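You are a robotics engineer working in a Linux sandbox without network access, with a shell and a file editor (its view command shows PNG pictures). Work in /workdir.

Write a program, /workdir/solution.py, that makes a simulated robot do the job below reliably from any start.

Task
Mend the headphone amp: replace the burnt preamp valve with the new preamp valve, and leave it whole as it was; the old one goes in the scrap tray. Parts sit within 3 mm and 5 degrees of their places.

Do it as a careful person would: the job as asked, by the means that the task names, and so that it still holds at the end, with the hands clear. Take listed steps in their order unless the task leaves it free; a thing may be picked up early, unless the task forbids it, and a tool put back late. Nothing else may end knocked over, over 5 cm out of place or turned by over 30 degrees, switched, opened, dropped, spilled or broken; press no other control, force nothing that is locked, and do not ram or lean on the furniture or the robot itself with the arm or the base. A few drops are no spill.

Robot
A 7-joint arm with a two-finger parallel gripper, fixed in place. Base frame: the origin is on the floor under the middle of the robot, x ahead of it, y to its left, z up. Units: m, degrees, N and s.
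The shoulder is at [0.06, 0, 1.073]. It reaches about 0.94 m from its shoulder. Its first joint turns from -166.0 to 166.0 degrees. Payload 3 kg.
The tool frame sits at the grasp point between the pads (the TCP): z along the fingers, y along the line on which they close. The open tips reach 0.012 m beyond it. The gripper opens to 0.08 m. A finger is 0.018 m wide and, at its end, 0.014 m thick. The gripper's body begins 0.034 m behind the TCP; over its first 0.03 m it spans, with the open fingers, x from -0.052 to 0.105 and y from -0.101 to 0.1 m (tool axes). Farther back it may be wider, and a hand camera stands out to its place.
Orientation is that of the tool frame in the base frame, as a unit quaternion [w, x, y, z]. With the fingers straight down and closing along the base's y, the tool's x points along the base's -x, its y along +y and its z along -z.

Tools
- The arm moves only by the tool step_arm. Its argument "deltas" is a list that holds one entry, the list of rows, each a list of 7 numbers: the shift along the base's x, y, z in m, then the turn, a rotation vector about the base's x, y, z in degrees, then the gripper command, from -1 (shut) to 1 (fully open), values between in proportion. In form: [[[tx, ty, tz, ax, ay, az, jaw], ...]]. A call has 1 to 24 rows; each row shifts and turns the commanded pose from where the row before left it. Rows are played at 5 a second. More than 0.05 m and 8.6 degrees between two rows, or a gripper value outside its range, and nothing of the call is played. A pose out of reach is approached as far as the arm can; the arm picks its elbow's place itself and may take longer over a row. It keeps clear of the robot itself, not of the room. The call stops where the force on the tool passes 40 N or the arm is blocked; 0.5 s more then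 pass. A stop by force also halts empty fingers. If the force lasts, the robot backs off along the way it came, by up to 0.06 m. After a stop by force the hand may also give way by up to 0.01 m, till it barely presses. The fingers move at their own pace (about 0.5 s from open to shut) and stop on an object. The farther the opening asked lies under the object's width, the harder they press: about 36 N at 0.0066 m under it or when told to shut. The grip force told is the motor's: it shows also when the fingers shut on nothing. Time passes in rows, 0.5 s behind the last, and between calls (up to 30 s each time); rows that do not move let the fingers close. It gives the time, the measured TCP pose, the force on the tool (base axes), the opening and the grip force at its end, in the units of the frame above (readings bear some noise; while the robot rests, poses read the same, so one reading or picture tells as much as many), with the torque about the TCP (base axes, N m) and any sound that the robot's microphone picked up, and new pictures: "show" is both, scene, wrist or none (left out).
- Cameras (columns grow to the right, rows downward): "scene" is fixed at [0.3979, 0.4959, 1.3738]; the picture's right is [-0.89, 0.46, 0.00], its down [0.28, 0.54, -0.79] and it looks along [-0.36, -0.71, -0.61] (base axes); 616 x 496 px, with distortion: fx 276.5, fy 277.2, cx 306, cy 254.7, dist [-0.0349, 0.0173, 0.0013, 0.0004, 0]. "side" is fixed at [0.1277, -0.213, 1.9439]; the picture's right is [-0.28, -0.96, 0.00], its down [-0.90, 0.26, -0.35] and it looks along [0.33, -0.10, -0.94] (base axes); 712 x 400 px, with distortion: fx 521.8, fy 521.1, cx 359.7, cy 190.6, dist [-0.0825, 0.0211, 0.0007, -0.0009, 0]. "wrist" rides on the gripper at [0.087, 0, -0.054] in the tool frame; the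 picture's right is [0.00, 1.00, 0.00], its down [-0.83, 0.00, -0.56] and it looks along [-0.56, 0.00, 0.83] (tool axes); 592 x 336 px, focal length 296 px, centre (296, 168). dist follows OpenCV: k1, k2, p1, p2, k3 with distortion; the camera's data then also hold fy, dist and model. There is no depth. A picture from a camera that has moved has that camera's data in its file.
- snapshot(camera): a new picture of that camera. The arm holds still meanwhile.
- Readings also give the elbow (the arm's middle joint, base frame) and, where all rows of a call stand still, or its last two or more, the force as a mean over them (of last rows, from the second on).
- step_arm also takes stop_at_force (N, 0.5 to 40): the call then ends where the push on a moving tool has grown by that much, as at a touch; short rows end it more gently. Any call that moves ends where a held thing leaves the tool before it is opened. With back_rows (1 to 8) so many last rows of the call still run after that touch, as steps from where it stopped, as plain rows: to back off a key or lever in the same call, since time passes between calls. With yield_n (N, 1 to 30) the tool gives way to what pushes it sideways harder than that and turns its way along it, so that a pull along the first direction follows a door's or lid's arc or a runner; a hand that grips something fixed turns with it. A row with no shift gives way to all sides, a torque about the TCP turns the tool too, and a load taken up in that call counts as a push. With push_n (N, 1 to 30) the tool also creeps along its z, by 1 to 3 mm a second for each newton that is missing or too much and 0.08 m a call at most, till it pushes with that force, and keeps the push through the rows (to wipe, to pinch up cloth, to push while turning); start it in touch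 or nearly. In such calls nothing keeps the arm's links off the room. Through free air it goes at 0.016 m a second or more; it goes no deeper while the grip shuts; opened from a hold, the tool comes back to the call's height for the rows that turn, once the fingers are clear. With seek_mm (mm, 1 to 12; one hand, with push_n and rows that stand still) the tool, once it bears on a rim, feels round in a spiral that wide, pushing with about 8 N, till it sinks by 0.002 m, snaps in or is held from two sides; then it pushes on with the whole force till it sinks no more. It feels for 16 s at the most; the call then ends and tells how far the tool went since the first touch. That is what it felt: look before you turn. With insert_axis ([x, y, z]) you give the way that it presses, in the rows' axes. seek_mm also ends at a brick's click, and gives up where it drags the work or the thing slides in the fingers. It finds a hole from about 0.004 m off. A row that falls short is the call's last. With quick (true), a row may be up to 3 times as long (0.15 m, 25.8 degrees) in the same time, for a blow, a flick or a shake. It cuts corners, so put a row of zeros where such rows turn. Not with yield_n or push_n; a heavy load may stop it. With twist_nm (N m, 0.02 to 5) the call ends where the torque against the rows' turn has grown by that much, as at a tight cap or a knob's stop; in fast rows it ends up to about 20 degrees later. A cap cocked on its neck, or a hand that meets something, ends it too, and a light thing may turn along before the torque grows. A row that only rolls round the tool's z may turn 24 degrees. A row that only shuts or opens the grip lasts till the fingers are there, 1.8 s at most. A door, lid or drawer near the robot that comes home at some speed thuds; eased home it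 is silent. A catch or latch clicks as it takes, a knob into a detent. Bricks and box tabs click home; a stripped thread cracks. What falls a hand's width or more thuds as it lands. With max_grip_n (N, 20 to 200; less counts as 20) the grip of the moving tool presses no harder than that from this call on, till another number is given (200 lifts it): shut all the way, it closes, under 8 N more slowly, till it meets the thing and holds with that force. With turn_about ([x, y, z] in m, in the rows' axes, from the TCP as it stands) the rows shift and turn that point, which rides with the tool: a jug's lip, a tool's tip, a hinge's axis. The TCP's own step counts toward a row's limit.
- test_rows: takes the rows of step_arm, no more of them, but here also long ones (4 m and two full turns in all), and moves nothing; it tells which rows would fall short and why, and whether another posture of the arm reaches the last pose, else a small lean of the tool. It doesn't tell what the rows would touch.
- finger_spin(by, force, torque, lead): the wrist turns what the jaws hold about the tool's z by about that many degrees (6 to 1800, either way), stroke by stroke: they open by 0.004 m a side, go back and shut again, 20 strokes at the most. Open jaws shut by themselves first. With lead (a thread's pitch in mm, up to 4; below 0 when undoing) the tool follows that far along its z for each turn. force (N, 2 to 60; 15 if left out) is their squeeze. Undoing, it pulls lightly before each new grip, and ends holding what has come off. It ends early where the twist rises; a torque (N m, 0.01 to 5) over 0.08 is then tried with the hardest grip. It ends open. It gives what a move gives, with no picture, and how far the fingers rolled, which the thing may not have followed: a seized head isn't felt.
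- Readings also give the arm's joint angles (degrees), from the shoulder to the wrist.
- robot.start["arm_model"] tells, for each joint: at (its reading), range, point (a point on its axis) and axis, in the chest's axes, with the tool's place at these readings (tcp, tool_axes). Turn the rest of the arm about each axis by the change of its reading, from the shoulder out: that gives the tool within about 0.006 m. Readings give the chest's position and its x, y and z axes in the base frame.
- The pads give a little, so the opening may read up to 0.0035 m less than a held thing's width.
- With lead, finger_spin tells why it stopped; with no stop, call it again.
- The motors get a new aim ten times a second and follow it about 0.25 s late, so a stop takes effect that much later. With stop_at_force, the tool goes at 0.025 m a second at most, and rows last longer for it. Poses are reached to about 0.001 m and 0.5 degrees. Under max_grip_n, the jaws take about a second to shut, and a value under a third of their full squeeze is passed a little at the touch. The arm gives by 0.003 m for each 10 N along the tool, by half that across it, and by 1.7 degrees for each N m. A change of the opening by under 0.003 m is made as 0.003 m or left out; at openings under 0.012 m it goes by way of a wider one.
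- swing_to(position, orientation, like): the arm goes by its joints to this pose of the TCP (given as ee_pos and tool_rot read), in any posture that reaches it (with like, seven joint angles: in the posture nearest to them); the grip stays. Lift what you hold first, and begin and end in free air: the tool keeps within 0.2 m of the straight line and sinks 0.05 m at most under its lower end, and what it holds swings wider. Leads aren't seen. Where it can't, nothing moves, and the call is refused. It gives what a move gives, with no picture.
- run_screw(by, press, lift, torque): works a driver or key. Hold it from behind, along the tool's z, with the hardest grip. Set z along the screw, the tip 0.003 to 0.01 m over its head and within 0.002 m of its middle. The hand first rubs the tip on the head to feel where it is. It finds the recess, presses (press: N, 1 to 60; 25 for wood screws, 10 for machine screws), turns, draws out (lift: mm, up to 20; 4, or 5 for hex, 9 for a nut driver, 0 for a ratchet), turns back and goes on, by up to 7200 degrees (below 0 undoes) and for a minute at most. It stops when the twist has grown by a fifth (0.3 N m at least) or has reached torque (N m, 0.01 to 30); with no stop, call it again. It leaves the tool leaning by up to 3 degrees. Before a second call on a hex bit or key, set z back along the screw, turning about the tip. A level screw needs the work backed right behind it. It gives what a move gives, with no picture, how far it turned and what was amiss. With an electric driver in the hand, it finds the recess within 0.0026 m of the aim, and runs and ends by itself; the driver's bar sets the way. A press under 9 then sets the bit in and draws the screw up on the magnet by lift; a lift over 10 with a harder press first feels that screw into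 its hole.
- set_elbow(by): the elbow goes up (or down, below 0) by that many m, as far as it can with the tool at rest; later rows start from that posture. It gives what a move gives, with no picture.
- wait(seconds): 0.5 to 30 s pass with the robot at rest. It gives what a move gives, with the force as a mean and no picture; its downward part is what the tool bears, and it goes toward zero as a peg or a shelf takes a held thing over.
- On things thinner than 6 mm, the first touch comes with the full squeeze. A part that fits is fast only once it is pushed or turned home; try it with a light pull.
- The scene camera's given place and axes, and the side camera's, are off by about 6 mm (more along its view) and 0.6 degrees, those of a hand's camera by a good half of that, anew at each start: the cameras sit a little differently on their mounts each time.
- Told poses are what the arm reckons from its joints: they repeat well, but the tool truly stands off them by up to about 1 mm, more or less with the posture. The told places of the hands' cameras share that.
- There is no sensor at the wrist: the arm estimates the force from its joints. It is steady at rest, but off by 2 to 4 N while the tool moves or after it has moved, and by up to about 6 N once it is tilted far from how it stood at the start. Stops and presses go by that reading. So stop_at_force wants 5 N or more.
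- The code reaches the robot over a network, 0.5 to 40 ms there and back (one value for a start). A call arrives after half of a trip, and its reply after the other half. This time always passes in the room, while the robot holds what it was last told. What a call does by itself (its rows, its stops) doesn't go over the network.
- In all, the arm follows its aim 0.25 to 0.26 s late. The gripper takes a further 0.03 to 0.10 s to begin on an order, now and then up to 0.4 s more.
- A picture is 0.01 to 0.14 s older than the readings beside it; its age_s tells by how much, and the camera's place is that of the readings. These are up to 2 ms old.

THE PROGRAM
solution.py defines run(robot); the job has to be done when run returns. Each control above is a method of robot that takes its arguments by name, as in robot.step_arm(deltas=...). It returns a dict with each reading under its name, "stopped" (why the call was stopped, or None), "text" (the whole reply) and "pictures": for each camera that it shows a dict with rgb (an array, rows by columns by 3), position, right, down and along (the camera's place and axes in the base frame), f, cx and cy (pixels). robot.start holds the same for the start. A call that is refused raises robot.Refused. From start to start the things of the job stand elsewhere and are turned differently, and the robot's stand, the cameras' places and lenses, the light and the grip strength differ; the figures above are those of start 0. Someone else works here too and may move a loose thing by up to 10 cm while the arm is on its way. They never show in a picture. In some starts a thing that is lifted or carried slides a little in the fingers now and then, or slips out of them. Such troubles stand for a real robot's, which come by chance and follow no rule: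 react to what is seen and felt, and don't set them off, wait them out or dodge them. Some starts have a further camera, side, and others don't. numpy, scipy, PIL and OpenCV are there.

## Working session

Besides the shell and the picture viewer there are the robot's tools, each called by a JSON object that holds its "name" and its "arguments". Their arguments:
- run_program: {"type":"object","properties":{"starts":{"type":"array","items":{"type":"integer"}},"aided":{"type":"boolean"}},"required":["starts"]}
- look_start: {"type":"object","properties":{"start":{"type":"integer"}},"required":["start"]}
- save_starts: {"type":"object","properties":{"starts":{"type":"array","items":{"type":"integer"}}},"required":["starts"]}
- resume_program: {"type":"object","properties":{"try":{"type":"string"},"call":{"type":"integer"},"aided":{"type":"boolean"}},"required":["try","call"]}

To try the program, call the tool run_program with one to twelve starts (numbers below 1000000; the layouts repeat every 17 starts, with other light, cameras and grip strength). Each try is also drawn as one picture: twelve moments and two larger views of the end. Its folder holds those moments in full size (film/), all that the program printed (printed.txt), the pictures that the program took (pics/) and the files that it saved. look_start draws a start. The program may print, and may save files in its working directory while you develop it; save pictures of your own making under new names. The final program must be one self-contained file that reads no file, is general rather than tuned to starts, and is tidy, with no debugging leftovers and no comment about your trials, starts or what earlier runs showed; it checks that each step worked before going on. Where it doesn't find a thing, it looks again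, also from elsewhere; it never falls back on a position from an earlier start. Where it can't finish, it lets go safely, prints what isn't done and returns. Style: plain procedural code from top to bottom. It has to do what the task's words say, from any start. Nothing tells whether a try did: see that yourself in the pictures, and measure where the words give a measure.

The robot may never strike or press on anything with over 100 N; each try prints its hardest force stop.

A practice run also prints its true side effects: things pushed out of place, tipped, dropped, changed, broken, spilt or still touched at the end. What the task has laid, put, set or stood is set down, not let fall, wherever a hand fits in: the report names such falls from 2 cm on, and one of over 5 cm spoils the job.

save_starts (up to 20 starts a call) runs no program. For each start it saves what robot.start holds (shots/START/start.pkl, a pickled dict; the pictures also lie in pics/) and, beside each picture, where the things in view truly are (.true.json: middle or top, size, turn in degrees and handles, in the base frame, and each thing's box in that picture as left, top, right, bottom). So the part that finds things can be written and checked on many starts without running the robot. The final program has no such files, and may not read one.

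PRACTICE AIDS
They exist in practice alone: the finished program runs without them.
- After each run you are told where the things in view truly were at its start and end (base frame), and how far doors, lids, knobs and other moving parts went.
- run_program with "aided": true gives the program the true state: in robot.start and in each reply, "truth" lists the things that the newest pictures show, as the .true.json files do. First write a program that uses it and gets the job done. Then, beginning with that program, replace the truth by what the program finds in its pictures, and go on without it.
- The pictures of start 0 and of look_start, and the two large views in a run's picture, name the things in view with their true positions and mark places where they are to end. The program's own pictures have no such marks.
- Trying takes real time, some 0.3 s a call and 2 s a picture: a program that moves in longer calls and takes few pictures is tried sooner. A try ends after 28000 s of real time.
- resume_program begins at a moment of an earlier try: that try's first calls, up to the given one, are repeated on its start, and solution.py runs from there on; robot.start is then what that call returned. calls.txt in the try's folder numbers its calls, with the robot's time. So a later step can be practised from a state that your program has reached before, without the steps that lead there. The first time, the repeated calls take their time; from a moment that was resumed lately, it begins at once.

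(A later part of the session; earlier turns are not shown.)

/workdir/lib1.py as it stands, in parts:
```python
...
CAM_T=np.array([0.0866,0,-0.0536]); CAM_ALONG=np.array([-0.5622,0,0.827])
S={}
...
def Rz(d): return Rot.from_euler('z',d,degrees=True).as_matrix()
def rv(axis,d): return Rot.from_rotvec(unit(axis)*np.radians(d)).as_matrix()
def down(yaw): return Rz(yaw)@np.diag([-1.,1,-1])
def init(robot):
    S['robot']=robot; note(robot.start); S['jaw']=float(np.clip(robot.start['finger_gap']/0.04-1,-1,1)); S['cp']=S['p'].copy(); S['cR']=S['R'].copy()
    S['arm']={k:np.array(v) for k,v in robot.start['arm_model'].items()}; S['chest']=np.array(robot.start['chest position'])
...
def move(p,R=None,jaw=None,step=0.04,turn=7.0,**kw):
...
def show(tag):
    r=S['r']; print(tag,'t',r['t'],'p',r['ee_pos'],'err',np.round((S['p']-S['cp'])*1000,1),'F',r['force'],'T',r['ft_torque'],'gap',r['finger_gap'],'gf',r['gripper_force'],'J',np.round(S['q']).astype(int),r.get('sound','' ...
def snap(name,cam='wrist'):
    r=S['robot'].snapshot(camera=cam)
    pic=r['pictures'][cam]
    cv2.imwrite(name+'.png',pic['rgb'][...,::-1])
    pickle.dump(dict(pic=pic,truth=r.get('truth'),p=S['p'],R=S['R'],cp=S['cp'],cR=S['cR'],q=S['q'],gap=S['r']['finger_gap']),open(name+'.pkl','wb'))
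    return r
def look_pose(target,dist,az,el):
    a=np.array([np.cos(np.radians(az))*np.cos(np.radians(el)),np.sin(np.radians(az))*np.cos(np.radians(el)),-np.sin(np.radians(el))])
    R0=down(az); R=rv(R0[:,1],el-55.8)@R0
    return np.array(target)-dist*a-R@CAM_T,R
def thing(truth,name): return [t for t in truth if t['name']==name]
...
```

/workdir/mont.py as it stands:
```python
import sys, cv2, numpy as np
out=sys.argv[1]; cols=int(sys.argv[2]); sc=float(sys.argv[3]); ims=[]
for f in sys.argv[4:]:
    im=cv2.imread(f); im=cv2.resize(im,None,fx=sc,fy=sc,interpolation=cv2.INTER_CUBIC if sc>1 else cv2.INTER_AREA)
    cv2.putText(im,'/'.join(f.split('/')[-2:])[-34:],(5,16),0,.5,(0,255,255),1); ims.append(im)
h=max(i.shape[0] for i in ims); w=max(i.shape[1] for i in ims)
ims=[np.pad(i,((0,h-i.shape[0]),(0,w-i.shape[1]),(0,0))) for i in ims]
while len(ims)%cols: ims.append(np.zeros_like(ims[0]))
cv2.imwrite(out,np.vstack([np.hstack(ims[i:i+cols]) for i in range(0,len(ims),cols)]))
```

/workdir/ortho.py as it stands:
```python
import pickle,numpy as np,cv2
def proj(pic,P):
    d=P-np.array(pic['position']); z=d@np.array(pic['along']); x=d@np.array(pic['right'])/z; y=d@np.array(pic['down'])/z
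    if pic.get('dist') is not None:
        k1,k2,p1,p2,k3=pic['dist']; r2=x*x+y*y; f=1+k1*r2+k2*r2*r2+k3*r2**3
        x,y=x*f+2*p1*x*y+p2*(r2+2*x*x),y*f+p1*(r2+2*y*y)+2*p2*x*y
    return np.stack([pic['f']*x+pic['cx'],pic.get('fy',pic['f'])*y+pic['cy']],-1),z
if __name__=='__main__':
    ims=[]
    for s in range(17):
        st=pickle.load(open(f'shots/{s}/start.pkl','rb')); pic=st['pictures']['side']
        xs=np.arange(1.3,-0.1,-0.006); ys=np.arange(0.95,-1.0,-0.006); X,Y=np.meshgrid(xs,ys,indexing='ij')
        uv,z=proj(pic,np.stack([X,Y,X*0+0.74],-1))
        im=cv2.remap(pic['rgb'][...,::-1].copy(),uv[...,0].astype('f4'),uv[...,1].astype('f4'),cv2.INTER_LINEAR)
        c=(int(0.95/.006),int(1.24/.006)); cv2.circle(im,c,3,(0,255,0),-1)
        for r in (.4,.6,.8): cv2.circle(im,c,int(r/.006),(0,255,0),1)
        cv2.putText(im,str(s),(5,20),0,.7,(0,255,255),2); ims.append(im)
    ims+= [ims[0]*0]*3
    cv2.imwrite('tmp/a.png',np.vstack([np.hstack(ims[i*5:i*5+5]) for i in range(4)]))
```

View /workdir/tmp/a.png

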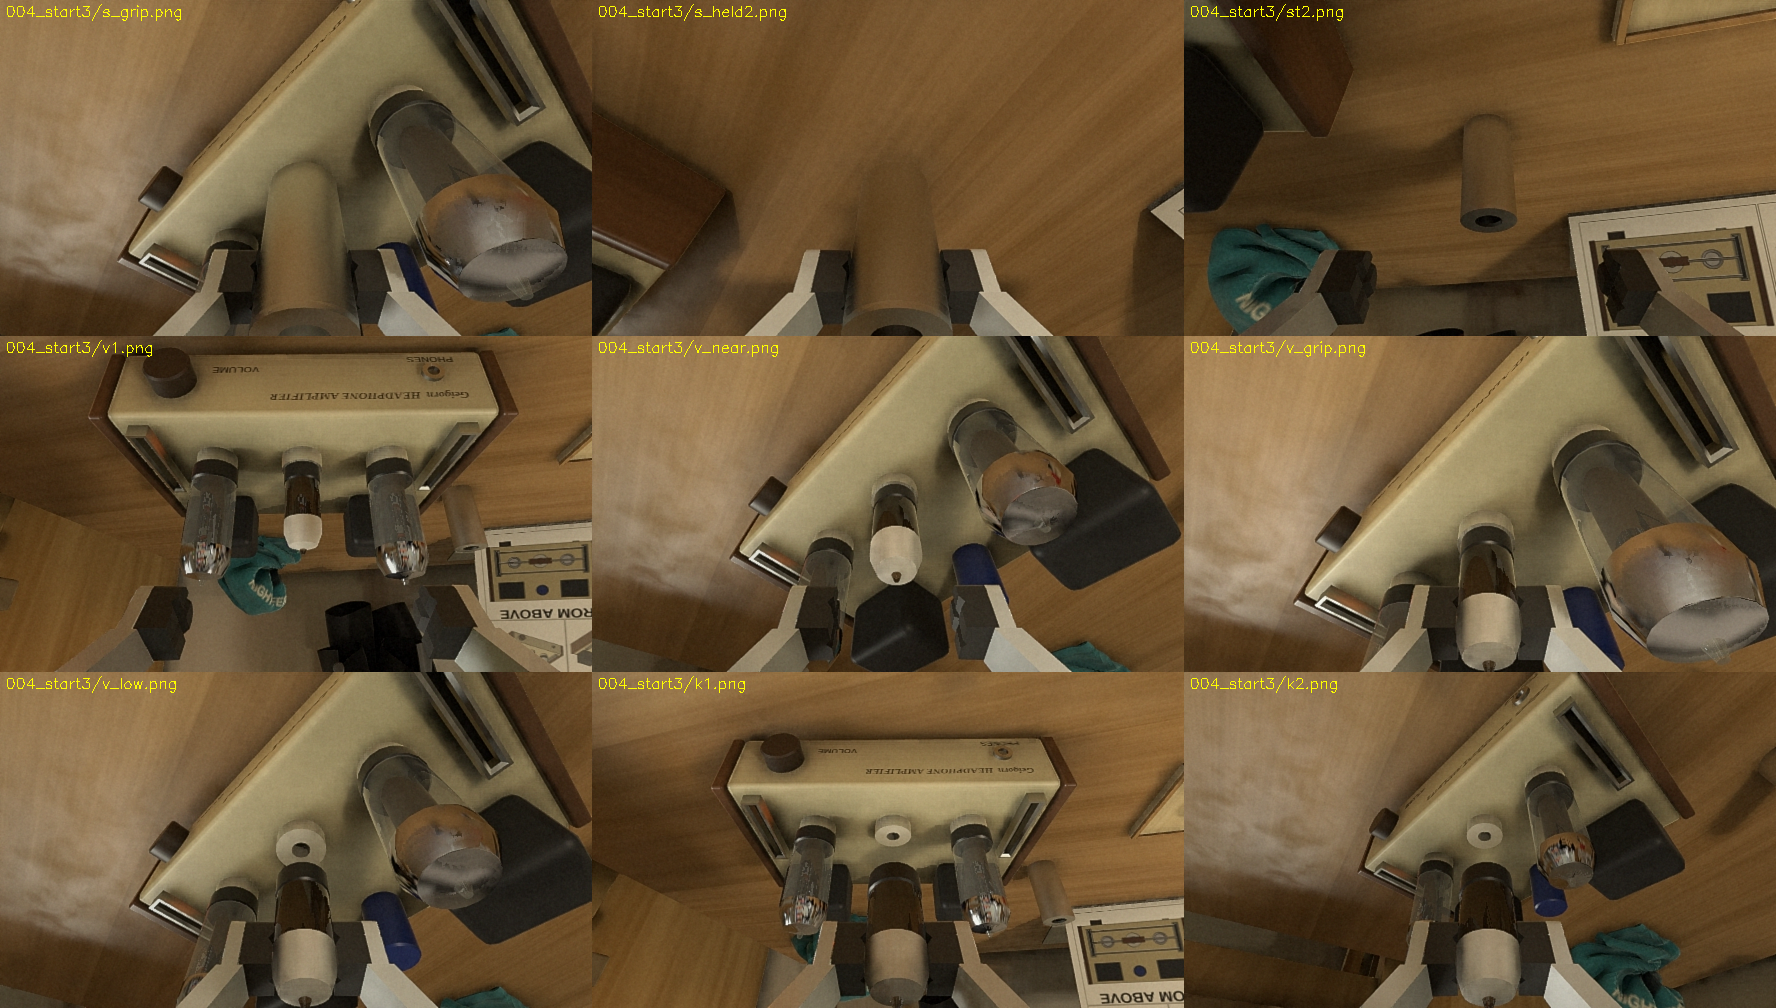

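```bash
cd /workdir; python3 - <<'E'
exec(open('lib1.py').read())
import glob
for n in ['a0','a1','a2','a3','a4','a5','g_grip','g_held','gt0','gt1','gt2','s0','s1','s2','s3','s4','s_near','s_grip','v_near','v_at','v_grip','v_low','v_held']:
    d=pickle.load(open(f'runs/004_start3/{n}.pkl','rb')); pic=d['pic']
    Rc=np.array([pic['right'],pic['down'],pic['along']]).T
    M=np.array([[0,1,0],[-0.827,0,-0.5622],[-0.5622,0,0.827]]).T
    Rt=Rc@M.T; tcp=np.array(pic['position'])-Rt@CAM_T
    print(n.ljust(7),'cam-cp',np.round((tcp-d['cp'])*1e3,1),'p-cp',np.round((d['p']-d['cp'])*1e3,1),'cam-p',np.round(Rt.T@(tcp-d['p'])*1e3,1),'rot cam-cR',Rot.from_matrix(Rt@d['cR'].T).as_rotvec(degrees=True).round(2),'cam-R',Rot.from_matrix(Rt.T@d['R']).as_rotvec(degrees=True).round(2))
def crop(f,x0,y0,w,h,s):
    im=cv2.imread(f)[y0:y0+h,x0:x0+w]; im=(255*(im/255.)**0.7).astype('u1'); return cv2.resize(im,None,fx=s,fy=s,interpolation=cv2.INTER_CUBIC)
a=crop('runs/002_start3/nv2.png',240,110,170,110,5); b=crop('runs/004_start3/v1.png',110,70,170,110,5)
c=crop('runs/004_start3/v_grip.png',422,0,170,110,5); d=crop('runs/004_start3/v_low.png',210,130,170,110,5)
cv2.imwrite('tmp/a.png',np.vstack([np.hstack([a,b]),np.hstack([c,d])]))
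E
```

```text
a0      cam-cp [-1.1  0.4 -0.4] p-cp [-0.7 -0.  -0.6] cam-p [ 0.3 -0.5 -0.2] rot cam-cR [-0.18  0.1  -0.03] cam-R [ 0.01 -0.09 -0.05]
a1      cam-cp [-1.3  0.3 -0.1] p-cp [-0.8 -0.1  0.1] cam-p [ 0.6 -0.3  0.2] rot cam-cR [ 0.15  0.18 -0.03] cam-R [ 0.05  0.03 -0.03]
a2      cam-cp [-2.3 -0.4 -0.3] p-cp [-1.7 -0.9 -0.5] cam-p [ 0.7  0.4 -0.1] rot cam-cR [ 0.15 -0.11 -0.27] cam-R [ 0.07  0.   -0.05]
a3      cam-cp [-1.3 -0.6  0.2] p-cp [-0.6 -0.8  0. ] cam-p [ 0.5  0.5 -0.2] rot cam-cR [-0.01 -0.31 -0.08] cam-R [ 0.08  0.01 -0.02]
a4      cam-cp [-0.3 -1.1  0. ] p-cp [ 0.2 -1.4 -0.3] cam-p [-0.2  0.5 -0.3] rot cam-cR [-0.04 -0.23  0.03] cam-R [-0.06 -0.05 -0.06]
a5      cam-cp [-0.4 -0.2 -0.6] p-cp [ 0.  -0.7 -0.4] cam-p [-0.6  0.1  0.2] rot cam-cR [ 0.   -0.   -0.01] cam-R [ 0.01  0.06 -0.01]
g_grip  cam-cp [-1.3 -0.   0.6] p-cp [-1.  -0.4  0.7] cam-p [ 0.3 -0.3  0.1] rot cam-cR [-0.14  0.1   0.07] cam-R [ 0.08 -0.02 -0.02]
g_held  cam-cp [-1.8  0.5 -0.1] p-cp [-1.3  0.2 -0.1] cam-p [ 0.2 -0.5 -0. ] rot cam-cR [-0.11  0.15  0.03] cam-R [ 0.02 -0.04 -0.06]
gt0     cam-cp [-1.1  0.4 -0.7] p-cp [-0.7  0.1 -0.6] cam-p [ 0.2 -0.5  0.1] rot cam-cR [ 0.26  0.16 -0.02] cam-R [-0.    0.05 -0.04]
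gt1     cam-cp [-1.6  0.5 -0.6] p-cp [-1.   0.6 -0.6] cam-p [ 0.4 -0.5  0.1] rot cam-cR [ 0.09  0.16 -0.09] cam-R [ 0.12  0.05 -0.02]
gt2     cam-cp [-1.2  0.7 -0.4] p-cp [-0.6  0.6 -0.6] cam-p [ 0.5  0.3 -0.2] rot cam-cR [ 0.17 -0.06 -0.16] cam-R [ 0.02  0.01 -0.07]
s0      cam-cp [-0.6  0.9 -2.9] p-cp [-0.1  0.7 -2.9] cam-p [ 0.  -0.5  0. ] rot cam-cR [-0.19 -0.09 -0.08] cam-R [-0.03 -0.01 -0.  ]
s1      cam-cp [-0.2  0.6 -2.8] p-cp [ 0.4  0.2 -2.7] cam-p [ 0.7 -0.3  0.1] rot cam-cR [ 0.05  0.06 -0.19] cam-R [ 0.08 -0.07 -0.04]
s2      cam-cp [-1.1  1.  -2.6] p-cp [-0.2  0.9 -2.9] cam-p [ 0.8 -0.1 -0.3] rot cam-cR [ 0.12  0.22 -0.37] cam-R [ 0.1  -0.1  -0.04]
s3      cam-cp [-0.7  0.6 -2.6] p-cp [-0.1  0.5 -2.8] cam-p [ 0.5  0.4 -0.2] rot cam-cR [ 0.06 -0.1  -0.11] cam-R [ 0.08  0.06 -0.01]
s4      cam-cp [-0.4  0.5 -2.5] p-cp [-0.1  0.3 -2.5] cam-p [-0.1  0.4 -0. ] rot cam-cR [-0.    0.21 -0.29] cam-R [-0.01  0.02  0.04]
s_near  cam-cp [-1.2 -1.7 -1.5] p-cp [-0.6 -1.8 -1.6] cam-p [ 0.4 -0.4 -0.1] rot cam-cR [-0.   -0.07 -0.32] cam-R [ 0.   -0.06 -0.01]
s_grip  cam-cp [-1.8 -1.1 -2.7] p-cp [-1.  -1.4 -2.7] cam-p [ 0.7 -0.6 -0. ] rot cam-cR [ 0.06 -0.11 -0.26] cam-R [ 0.02  0.06 -0.11]
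v_near  cam-cp [ 0.5 -1.8 -0.7] p-cp [ 1.  -2.  -0.7] cam-p [ 0.4 -0.3  0. ] rot cam-cR [ 0.12  0.57 -0.13] cam-R [ 0.06 -0.01 -0.08]
v_at    cam-cp [ 0.5 -1.2 -0.2] p-cp [ 1.2 -1.4 -0.3] cam-p [ 0.6 -0.5 -0.1] rot cam-cR [ 0.09  0.56 -0.14] cam-R [ 0.09 -0.14  0.01]
v_grip  cam-cp [ 0.6 -1.1  0.1] p-cp [ 1.3 -1.3 -0.2] cam-p [ 0.6 -0.5 -0.3] rot cam-cR [ 0.08  0.55 -0.14] cam-R [ 0.1  -0.12  0.02]
v_low   cam-cp [ 0.8 -0.8 -0.5] p-cp [ 1.2 -1.  -0.5] cam-p [ 0.4 -0.2 -0. ] rot cam-cR [ 0.09  0.56 -0.13] cam-R [-0.   -0.09  0.03]
v_held  cam-cp [ 0.3 -1.  -0.7] p-cp [ 0.7 -1.  -0.8] cam-p [ 0.3 -0.3 -0.1] rot cam-cR [ 0.09  0.59 -0.12] cam-R [0.02 0.   0.03]
```

View /workdir/tmp/a.png

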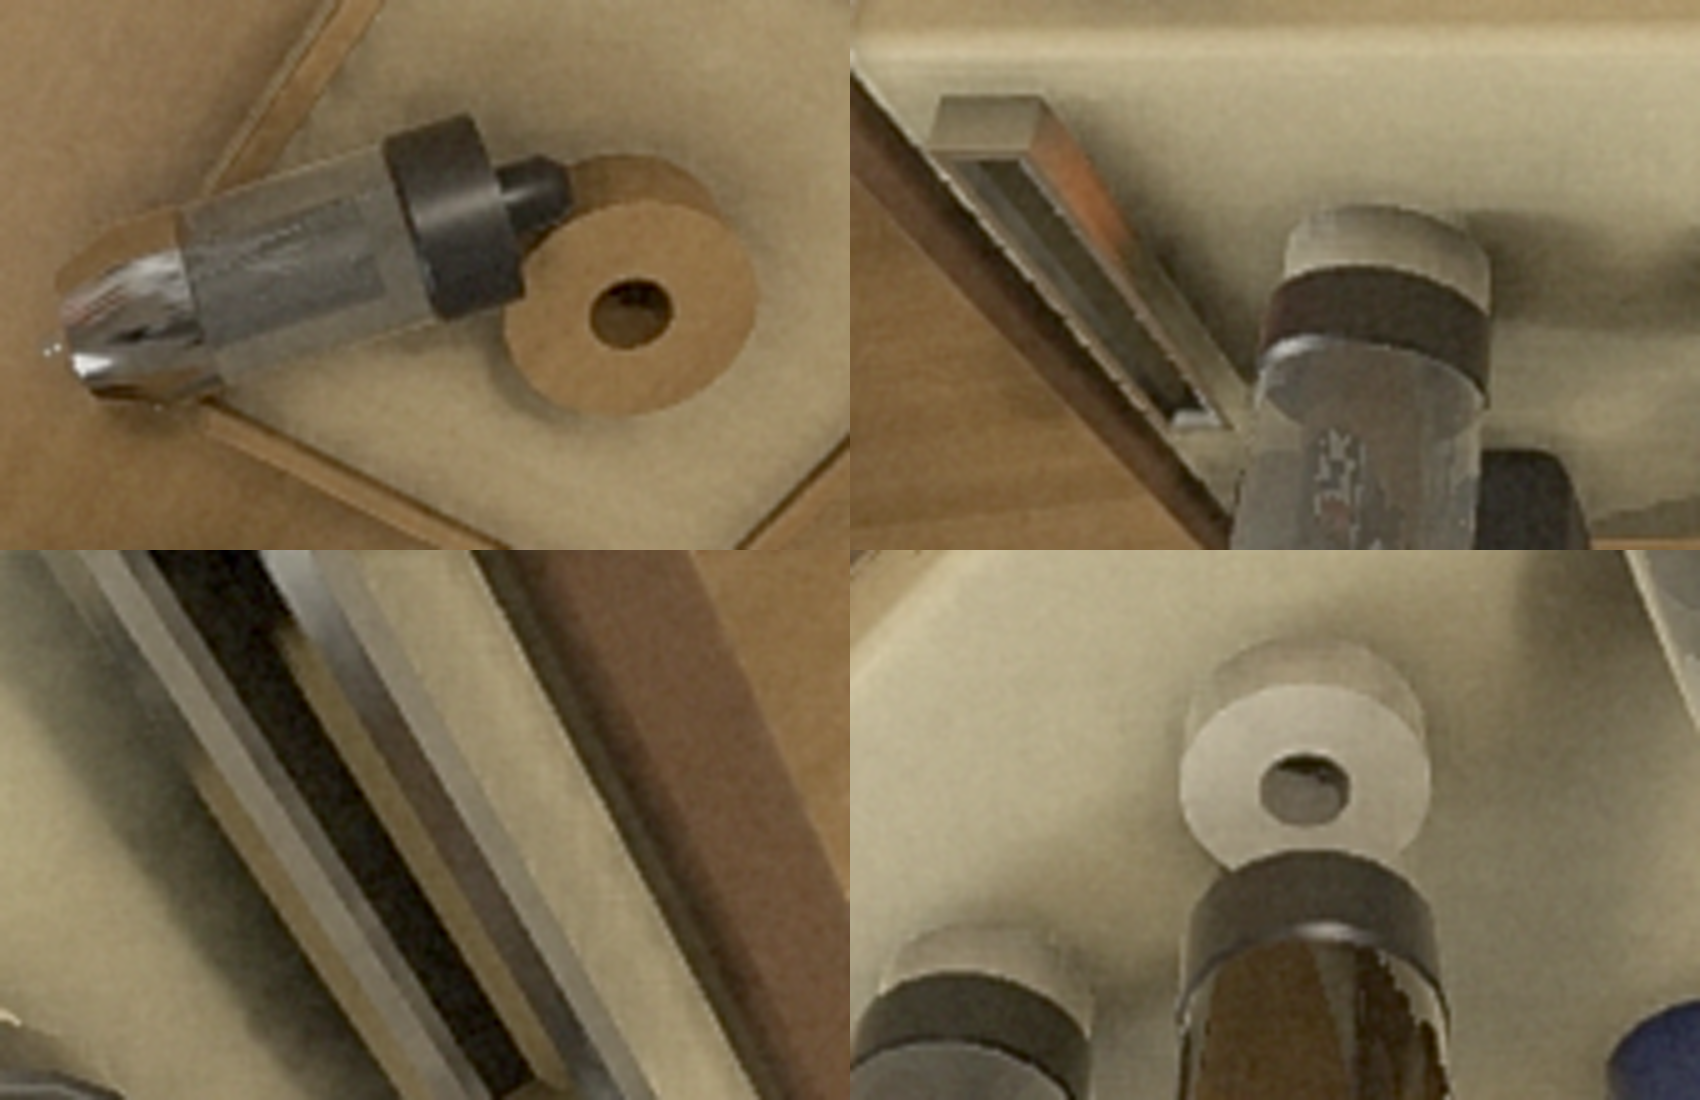

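```bash
cd /workdir; cat lib1.py > solution.py; cat >> solution.py <<'E'
def run(robot):
    init(robot)
    R0=down(30)
    for c,tilts in (((0.60,0.17),(0,-30,-45,-55,-65,-75)),((0.42,0.12),(30,45,55,65,75))):
        move([*c,0.95],R0,jaw=-0.2)
        for t in tilts:
            R=rv(R0[:,1],t)@R0
            a=abs(np.radians(t)); box=max(0.012*np.cos(a)+0.009*np.sin(a),-0.034*np.cos(a)+(0.105 if t<0 else 0.052)*np.sin(a))
            move([*c,0.87],R); move([*c,0.74+box+0.02],R); move([*c,0.74],R,stop_at_force=5)
            print('tilt',t,'box',round(box,4),'z',round(S['p'][2]-0.74,4),S['r']['force'],S['r']['ft_torque'],np.round(S['q']),np.round(S['R'][:,2],3))
            move([*c,0.87],R)
    p,R=np.array([0.42,0.45,1.28]),down(0)
    for i,y in enumerate((0,90)):
        move(p-[0,0,0.1],down(y)); snap(f'hand{i}','scene')
E
```

```text
(no output)
```

{"name": "run_program", "arguments": {"starts": [9]}}

```text
start 9: the program ran to its end; ended at 64 s after 50 calls; force stops 0; side effects: none; picture: runs/005_start9/film.png
truly, at the start (base frame, m): headphone amp middle [0.74, -0.006, 0.786], turned -11.0 degrees; valve shield middle [0.737, -0.026, 0.823], turned -11.0 degrees; valve guard middle [0.737, -0.026, 0.845], turned -11.0 degrees; power valve middle [0.686, -0.016, 0.829], turned -11.0 degrees; power valve middle [0.788, -0.035, 0.829], turned -11.0 degrees; new preamp valve middle [0.581, 0.34, 0.756], turned 132.0 degrees; scrap tray inside top [0.505, 0.424, 0.744], turned -35.0 degrees
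truly, at the end (base frame, m): headphone amp middle [0.74, -0.006, 0.786], turned -11.0 degrees; valve shield middle [0.737, -0.026, 0.823], turned -11.0 degrees; valve guard middle [0.737, -0.026, 0.845], turned -11.0 degrees; power valve middle [0.686, -0.016, 0.829], turned -11.0 degrees; power valve middle [0.788, -0.035, 0.829], turned -11.0 degrees; new preamp valve middle [0.581, 0.34, 0.756], turned 132.0 degrees; scrap tray inside top [0.505, 0.424, 0.744], turned -35.0 degrees; kitchen scale tare button middle [0.176, 0.664, 0.899], slid to -0.0 (shut 0.0, open 0.002); scrap tray middle [0.505, 0.424, 0.752], turned -35.0 degrees
truly, parts that move: kitchen scale tare button slides from 0 (shut) to 2 (open) mm: -0 at the start, -0 to -0 on the way, -0 at the end
 None [-0.0014  0.     -0.1248]
tilt -65 box 0.0808 z 0.1248 [0.4, -0.8, 0.9] [0.03, -0.03, 0.18] [-23.  34.  38. 144.   1. -33. -29.] [ 0.611  0.358 -0.706]
  resync None [-0.0014 -0.0001  0.0052]
  poor margin -44.22490554330061 [  7.4757  47.3638   2.3524 135.6842 -20.2229 -77.2249  -2.7644]
  resync None [-0.0013 -0.0001  0.004 ]
  poor margin -45.31725889973855 [  7.4335  50.5243   2.4658 133.7567 -20.1516 -78.3173  -3.368 ]
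  resync None [-0.0024 -0.0002 -0.0134]
  poor margin -49.047112017781785 [  6.6872  70.5305   3.312  118.2904 -20.7244 -82.0471  -6.2387]
  resync None [-0.0024 -0.0002 -0.1261]
tilt -75 box 0.0926 z 0.1261 [0.5, -0.8, 0.4] [-0.07, -0.06, 0.26] [-24.  34.  39. 144.   1. -32. -29.] [ 0.609  0.364 -0.704]
  poor margin -44.22490554330061 [  7.4757  47.3638   2.3524 135.6842 -20.2229 -77.2249  -2.7644]
  resync None [-0.0025  0.0001  0.0036]
  resync None [-0.0888 -0.0239  0.0408]
  resync stopped in row 1: the force on the tool changed by as much as was asked; the commanded pose now lies on the row's line, as far along as the tool got [ 0.0001  0.0002 -0.0152]
tilt 30 box 0.0149 z 0.0152 [-0.6, 0.3, 2.1] [-0.09, 0.02, 0.08] [ 146.  -41. -131.  134.  -44.   61.   22.] [-0.437 -0.254 -0.863]
  resync stopped in row 1: the force on the tool changed by as much as was asked; the commanded pose now lies on the row's line, as far along as the tool got [ 0.0005 -0.0005 -0.0149]
tilt 45 box 0.0148 z 0.0149 [-0.3, 1.0, -0.8] [-0.36, 0.12, 0.08] [ 148.  -53. -128.  122.  -43.   82.   24.] [-0.612 -0.348 -0.71 ]
  resync stopped in row 2: the force on the tool changed by as much as was asked; the commanded pose now lies on the row's line, as far along as the tool got [-0.0007 -0.0003 -0.0172]
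tilt 55 box 0.0231 z 0.0172 [-0.1, 0.4, -1.3] [-0.25, 0.21, 0.07] [ 151.  -60. -128.  113.  -42.   95.   25.] [-0.705 -0.415 -0.575]
  resync stopped in row 2: the force on the tool changed by as much as was asked; the commanded pose now lies on the row's line, as far along as the tool got [ 0.0001  0.0008 -0.0279]
tilt 65 box 0.0328 z 0.0279 [-1.3, -0.2, 0.4] [-0.22, 0.0, 0.15] [ 151.  -68. -125.  105.  -42.  109.   28.] [-0.787 -0.449 -0.423]
  resync stopped in row 1: the force on the tool changed by as much as was asked; the commanded pose now lies on the row's line, as far along as the tool got [ 0.0006 -0.0001 -0.0387]
tilt 75 box 0.0414 z 0.0387 [0.0, 0.4, -3.4] [-0.36, 0.36, 0.12] [ 154.  -74. -125.   97.  -39.  121.   30.] [-0.838 -0.483 -0.255]
```

```bash
cd /workdir; D=$(ls -d runs/*|tail -1); grep -v resync $D/printed.txt | cut -c1-200;  python3 mont.py tmp/a.png 2 1 $D/hand?.png
```

```text
tilt 0 box 0.012 z 0.0127 [0.0, -0.3, 1.9] [-0.07, 0.14, -0.01] [ 13.  36.   4. 121.  -7.  23.  -7.] [ 0.006 -0.007 -1.   ]
tilt -30 box 0.0231 z 0.0155 [0.2, -0.3, 1.4] [-0.04, 0.0, 0.06] [ -4.  41.  20. 134.   6. -22. -28.] [ 0.429  0.257 -0.866]
tilt -45 box 0.0502 z 0.1183 [-0.3, 0.3, 1.1] [-0.1, -0.02, 0.0] [-21.  34.  35. 143.  -1. -33. -27.] [ 0.606  0.354 -0.712]
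tilt -55 box 0.0665 z 0.1257 [0.3, -0.9, 1.3] [-0.01, 0.07, 0.11] [-21.  32.  36. 144.  -0. -33. -26.] [ 0.613  0.352 -0.707]
tilt -65 box 0.0808 z 0.1248 [0.4, -0.8, 0.9] [0.03, -0.03, 0.18] [-23.  34.  38. 144.   1. -33. -29.] [ 0.611  0.358 -0.706]
  poor margin -44.22490554330061 [  7.4757  47.3638   2.3524 135.6842 -20.2229 -77.2249  -2.7644]
  poor margin -45.31725889973855 [  7.4335  50.5243   2.4658 133.7567 -20.1516 -78.3173  -3.368 ]
  poor margin -49.047112017781785 [  6.6872  70.5305   3.312  118.2904 -20.7244 -82.0471  -6.2387]
tilt -75 box 0.0926 z 0.1261 [0.5, -0.8, 0.4] [-0.07, -0.06, 0.26] [-24.  34.  39. 144.   1. -32. -29.] [ 0.609  0.364 -0.704]
  poor margin -44.22490554330061 [  7.4757  47.3638   2.3524 135.6842 -20.2229 -77.2249  -2.7644]
tilt 30 box 0.0149 z 0.0152 [-0.6, 0.3, 2.1] [-0.09, 0.02, 0.08] [ 146.  -41. -131.  134.  -44.   61.   22.] [-0.437 -0.254 -0.863]
tilt 45 box 0.0148 z 0.0149 [-0.3, 1.0, -0.8] [-0.36, 0.12, 0.08] [ 148.  -53. -128.  122.  -43.   82.   24.] [-0.612 -0.348 -0.71 ]
tilt 55 box 0.0231 z 0.0172 [-0.1, 0.4, -1.3] [-0.25, 0.21, 0.07] [ 151.  -60. -128.  113.  -42.   95.   25.] [-0.705 -0.415 -0.575]
tilt 65 box 0.0328 z 0.0279 [-1.3, -0.2, 0.4] [-0.22, 0.0, 0.15] [ 151.  -68. -125.  105.  -42.  109.   28.] [-0.787 -0.449 -0.423]
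tilt 75 box 0.0414 z 0.0387 [0.0, 0.4, -3.4] [-0.36, 0.36, 0.12] [ 154.  -74. -125.   97.  -39.  121.   30.] [-0.838 -0.483 -0.255]
```

View /workdir/tmp/a.png

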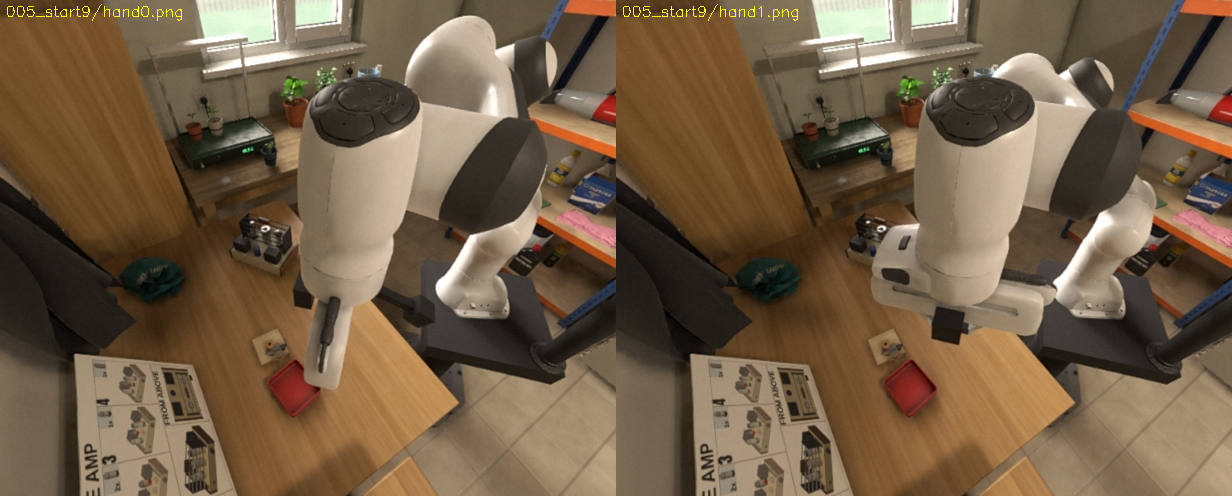

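```bash
cd /workdir; cat > rect.py <<'E'
exec(open('lib1.py').read())
from ortho import proj
def rect(f,o,yaw,plane,val,r1,r2,res=0.0003,grid=0.01):
    pic=pickle.load(open(f,'rb'))['pic']
    a=np.arange(r1[0],r1[1],res); b=np.arange(r2[1],r2[0],-res); A,B=np.meshgrid(a,b); V=A*0+val
    P={'z':(A,B,V),'y':(A,V,B),'x':(V,A,B)}[plane]; P=np.stack(P,-1)@Rz(yaw).T+np.array(o)
    uv,z=proj(pic,P); im=cv2.remap(pic['rgb'][...,::-1].copy(),(uv[...,0]-.5).astype('f4'),(uv[...,1]-.5).astype('f4'),cv2.INTER_CUBIC)
    im=(255*(im/255.)**0.6).astype('u1'); o2=im.copy()
    for g in np.arange(np.ceil(r1[0]/grid),r1[1]/grid):
        x=int(round((g*grid-r1[0])/res)); cv2.line(o2,(x,0),(x,9999),(255,255,0),1)
        if g%2==0: cv2.putText(im,str(int(round(g*grid*1000))),(x+2,10),0,.35,(0,255,255))
    for g in np.arange(np.ceil(r2[0]/grid),r2[1]/grid):
        y=int(round((r2[1]-g*grid)/res)); cv2.line(o2,(0,y),(9999,y),(255,255,0),1)
        if g%2==0: cv2.putText(im,str(int(round(g*grid*1000))),(0,y-2),0,.35,(0,255,255))
    return cv2.addWeighted(im,.8,o2,.2,0)
if __name__=='__main__':
    D='runs/004_start3/'; o=[0.45,-0.498,0.74]; y=-103
    a=rect(D+'s7.pkl',o,y,'z',0.05,(-.12,.12),(-.06,.10)); b=rect(D+'s7.pkl',o,y,'z',0.092,(-.12,.12),(-.06,.10))
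    c=rect(D+'a8.pkl',o,y,'y',-0.025,(-.12,.12),(0.0,.16)); d=rect(D+'v1.pkl',o,y,'y',0.0,(-.12,.12),(0.0,.16))
    cv2.imwrite('tmp/a.png',np.vstack([np.hstack([a,b]),np.hstack([c,d])]))
E
python3 rect.py
```

```text
(no output)
```

View /workdir/tmp/a.png

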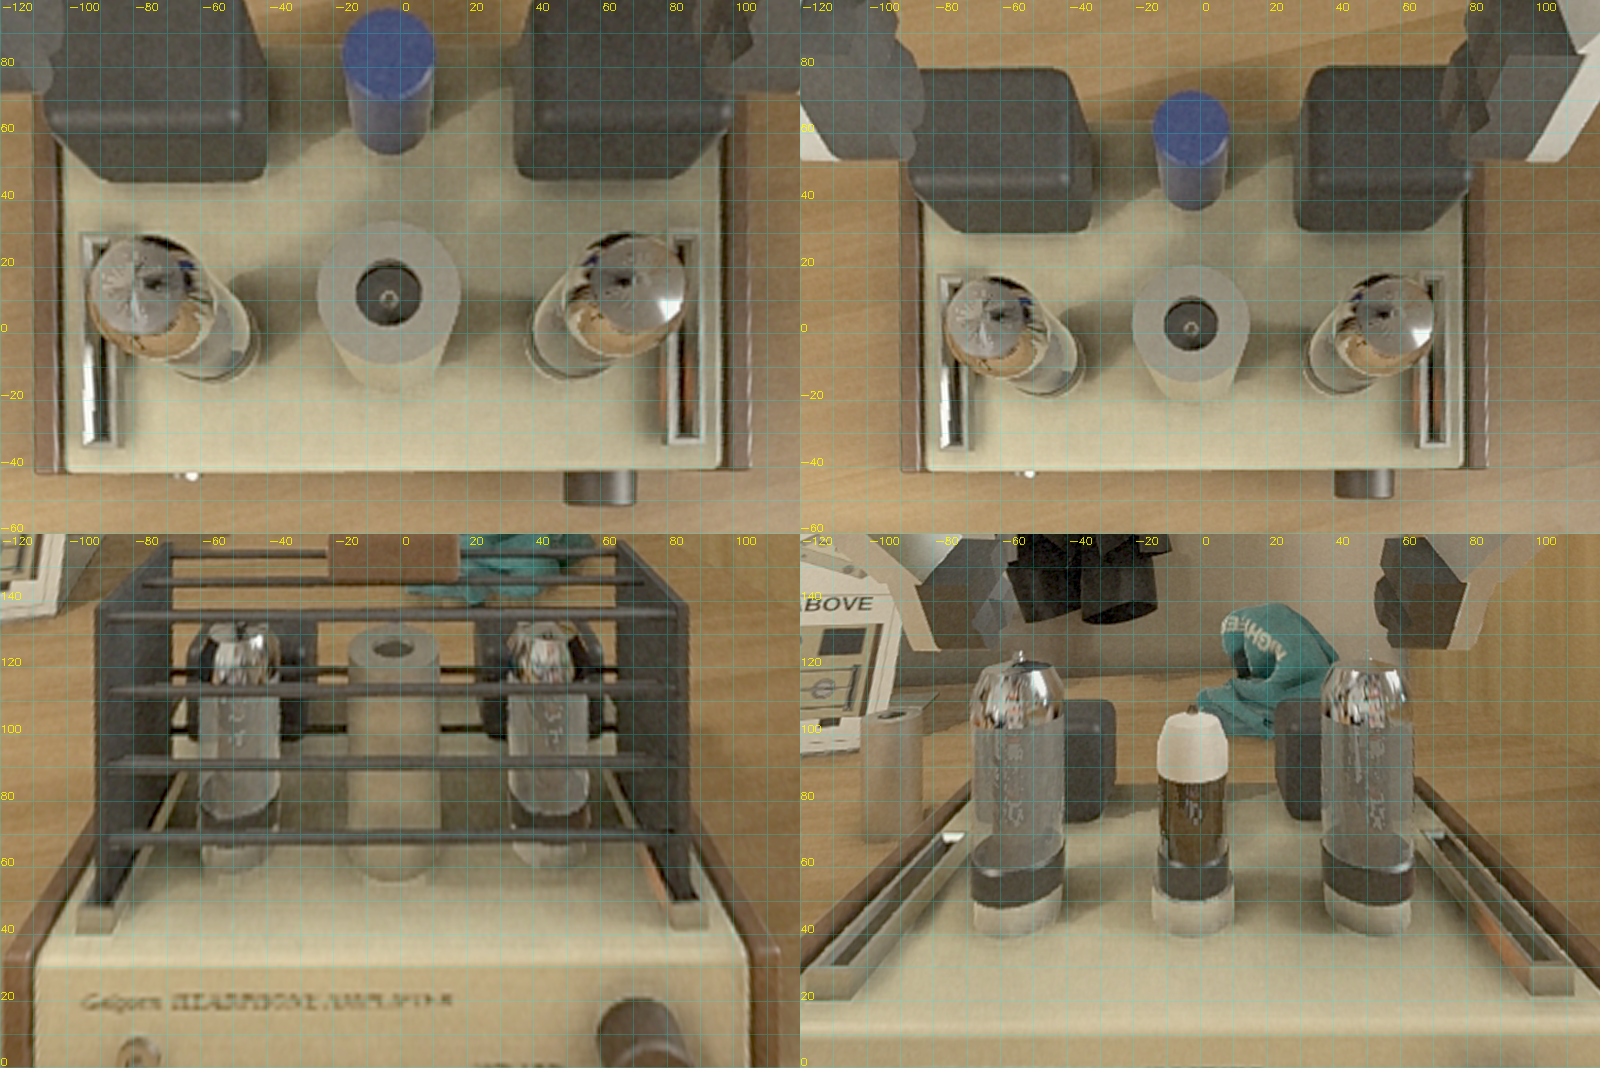

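```bash
cd /workdir; cat lib1.py > solution.py; cat >> solution.py <<'E'
def run(robot):
    init(robot)
    T=robot.start['truth']; json.dump(T,open('truth.json','w'))
    amp=thing(T,'valve guard')[0]; c=np.array(amp['centre']); yaw=amp['yaw']
    nv=np.array(thing(T,'new preamp valve')[0]['centre'])
    azs=[-54,-18,18,54]
    if S['p'][1]>0: azs=azs[::-1]
    for i,az in enumerate(azs):
        p,R=look_pose(Rz(az)@[0.58,0,0.74]+[0.06,0,0],0.52,az,75); move(p,R,jaw=1); snap(f'sv{i}')
    az=np.degrees(np.arctan2(c[1],c[0]-.06))
    for i,(h,el,d) in enumerate([(az-85,56,.27),(az,56,.27),(az+85,56,.27),(az+170,50,.27)]):
        p,R=look_pose(c-[0,0,.02],d,h,el); move(p,R); show('a'); snap(f'a{i}')
    move(S['cp']+[0,0,.04])
    az=np.degrees(np.arctan2(nv[1],nv[0]-.06))
    for i,(h,el,d) in enumerate([(az+150,60,.26),(az+70,60,.26),(az-10,65,.26),(az-85,60,.26)]):
        p,R=look_pose(nv,d,h,el)
        if i==0: move(p+[0,0,.1],R)
        move(p,R); snap(f'n{i}')
E
```

```text
(no output)
```

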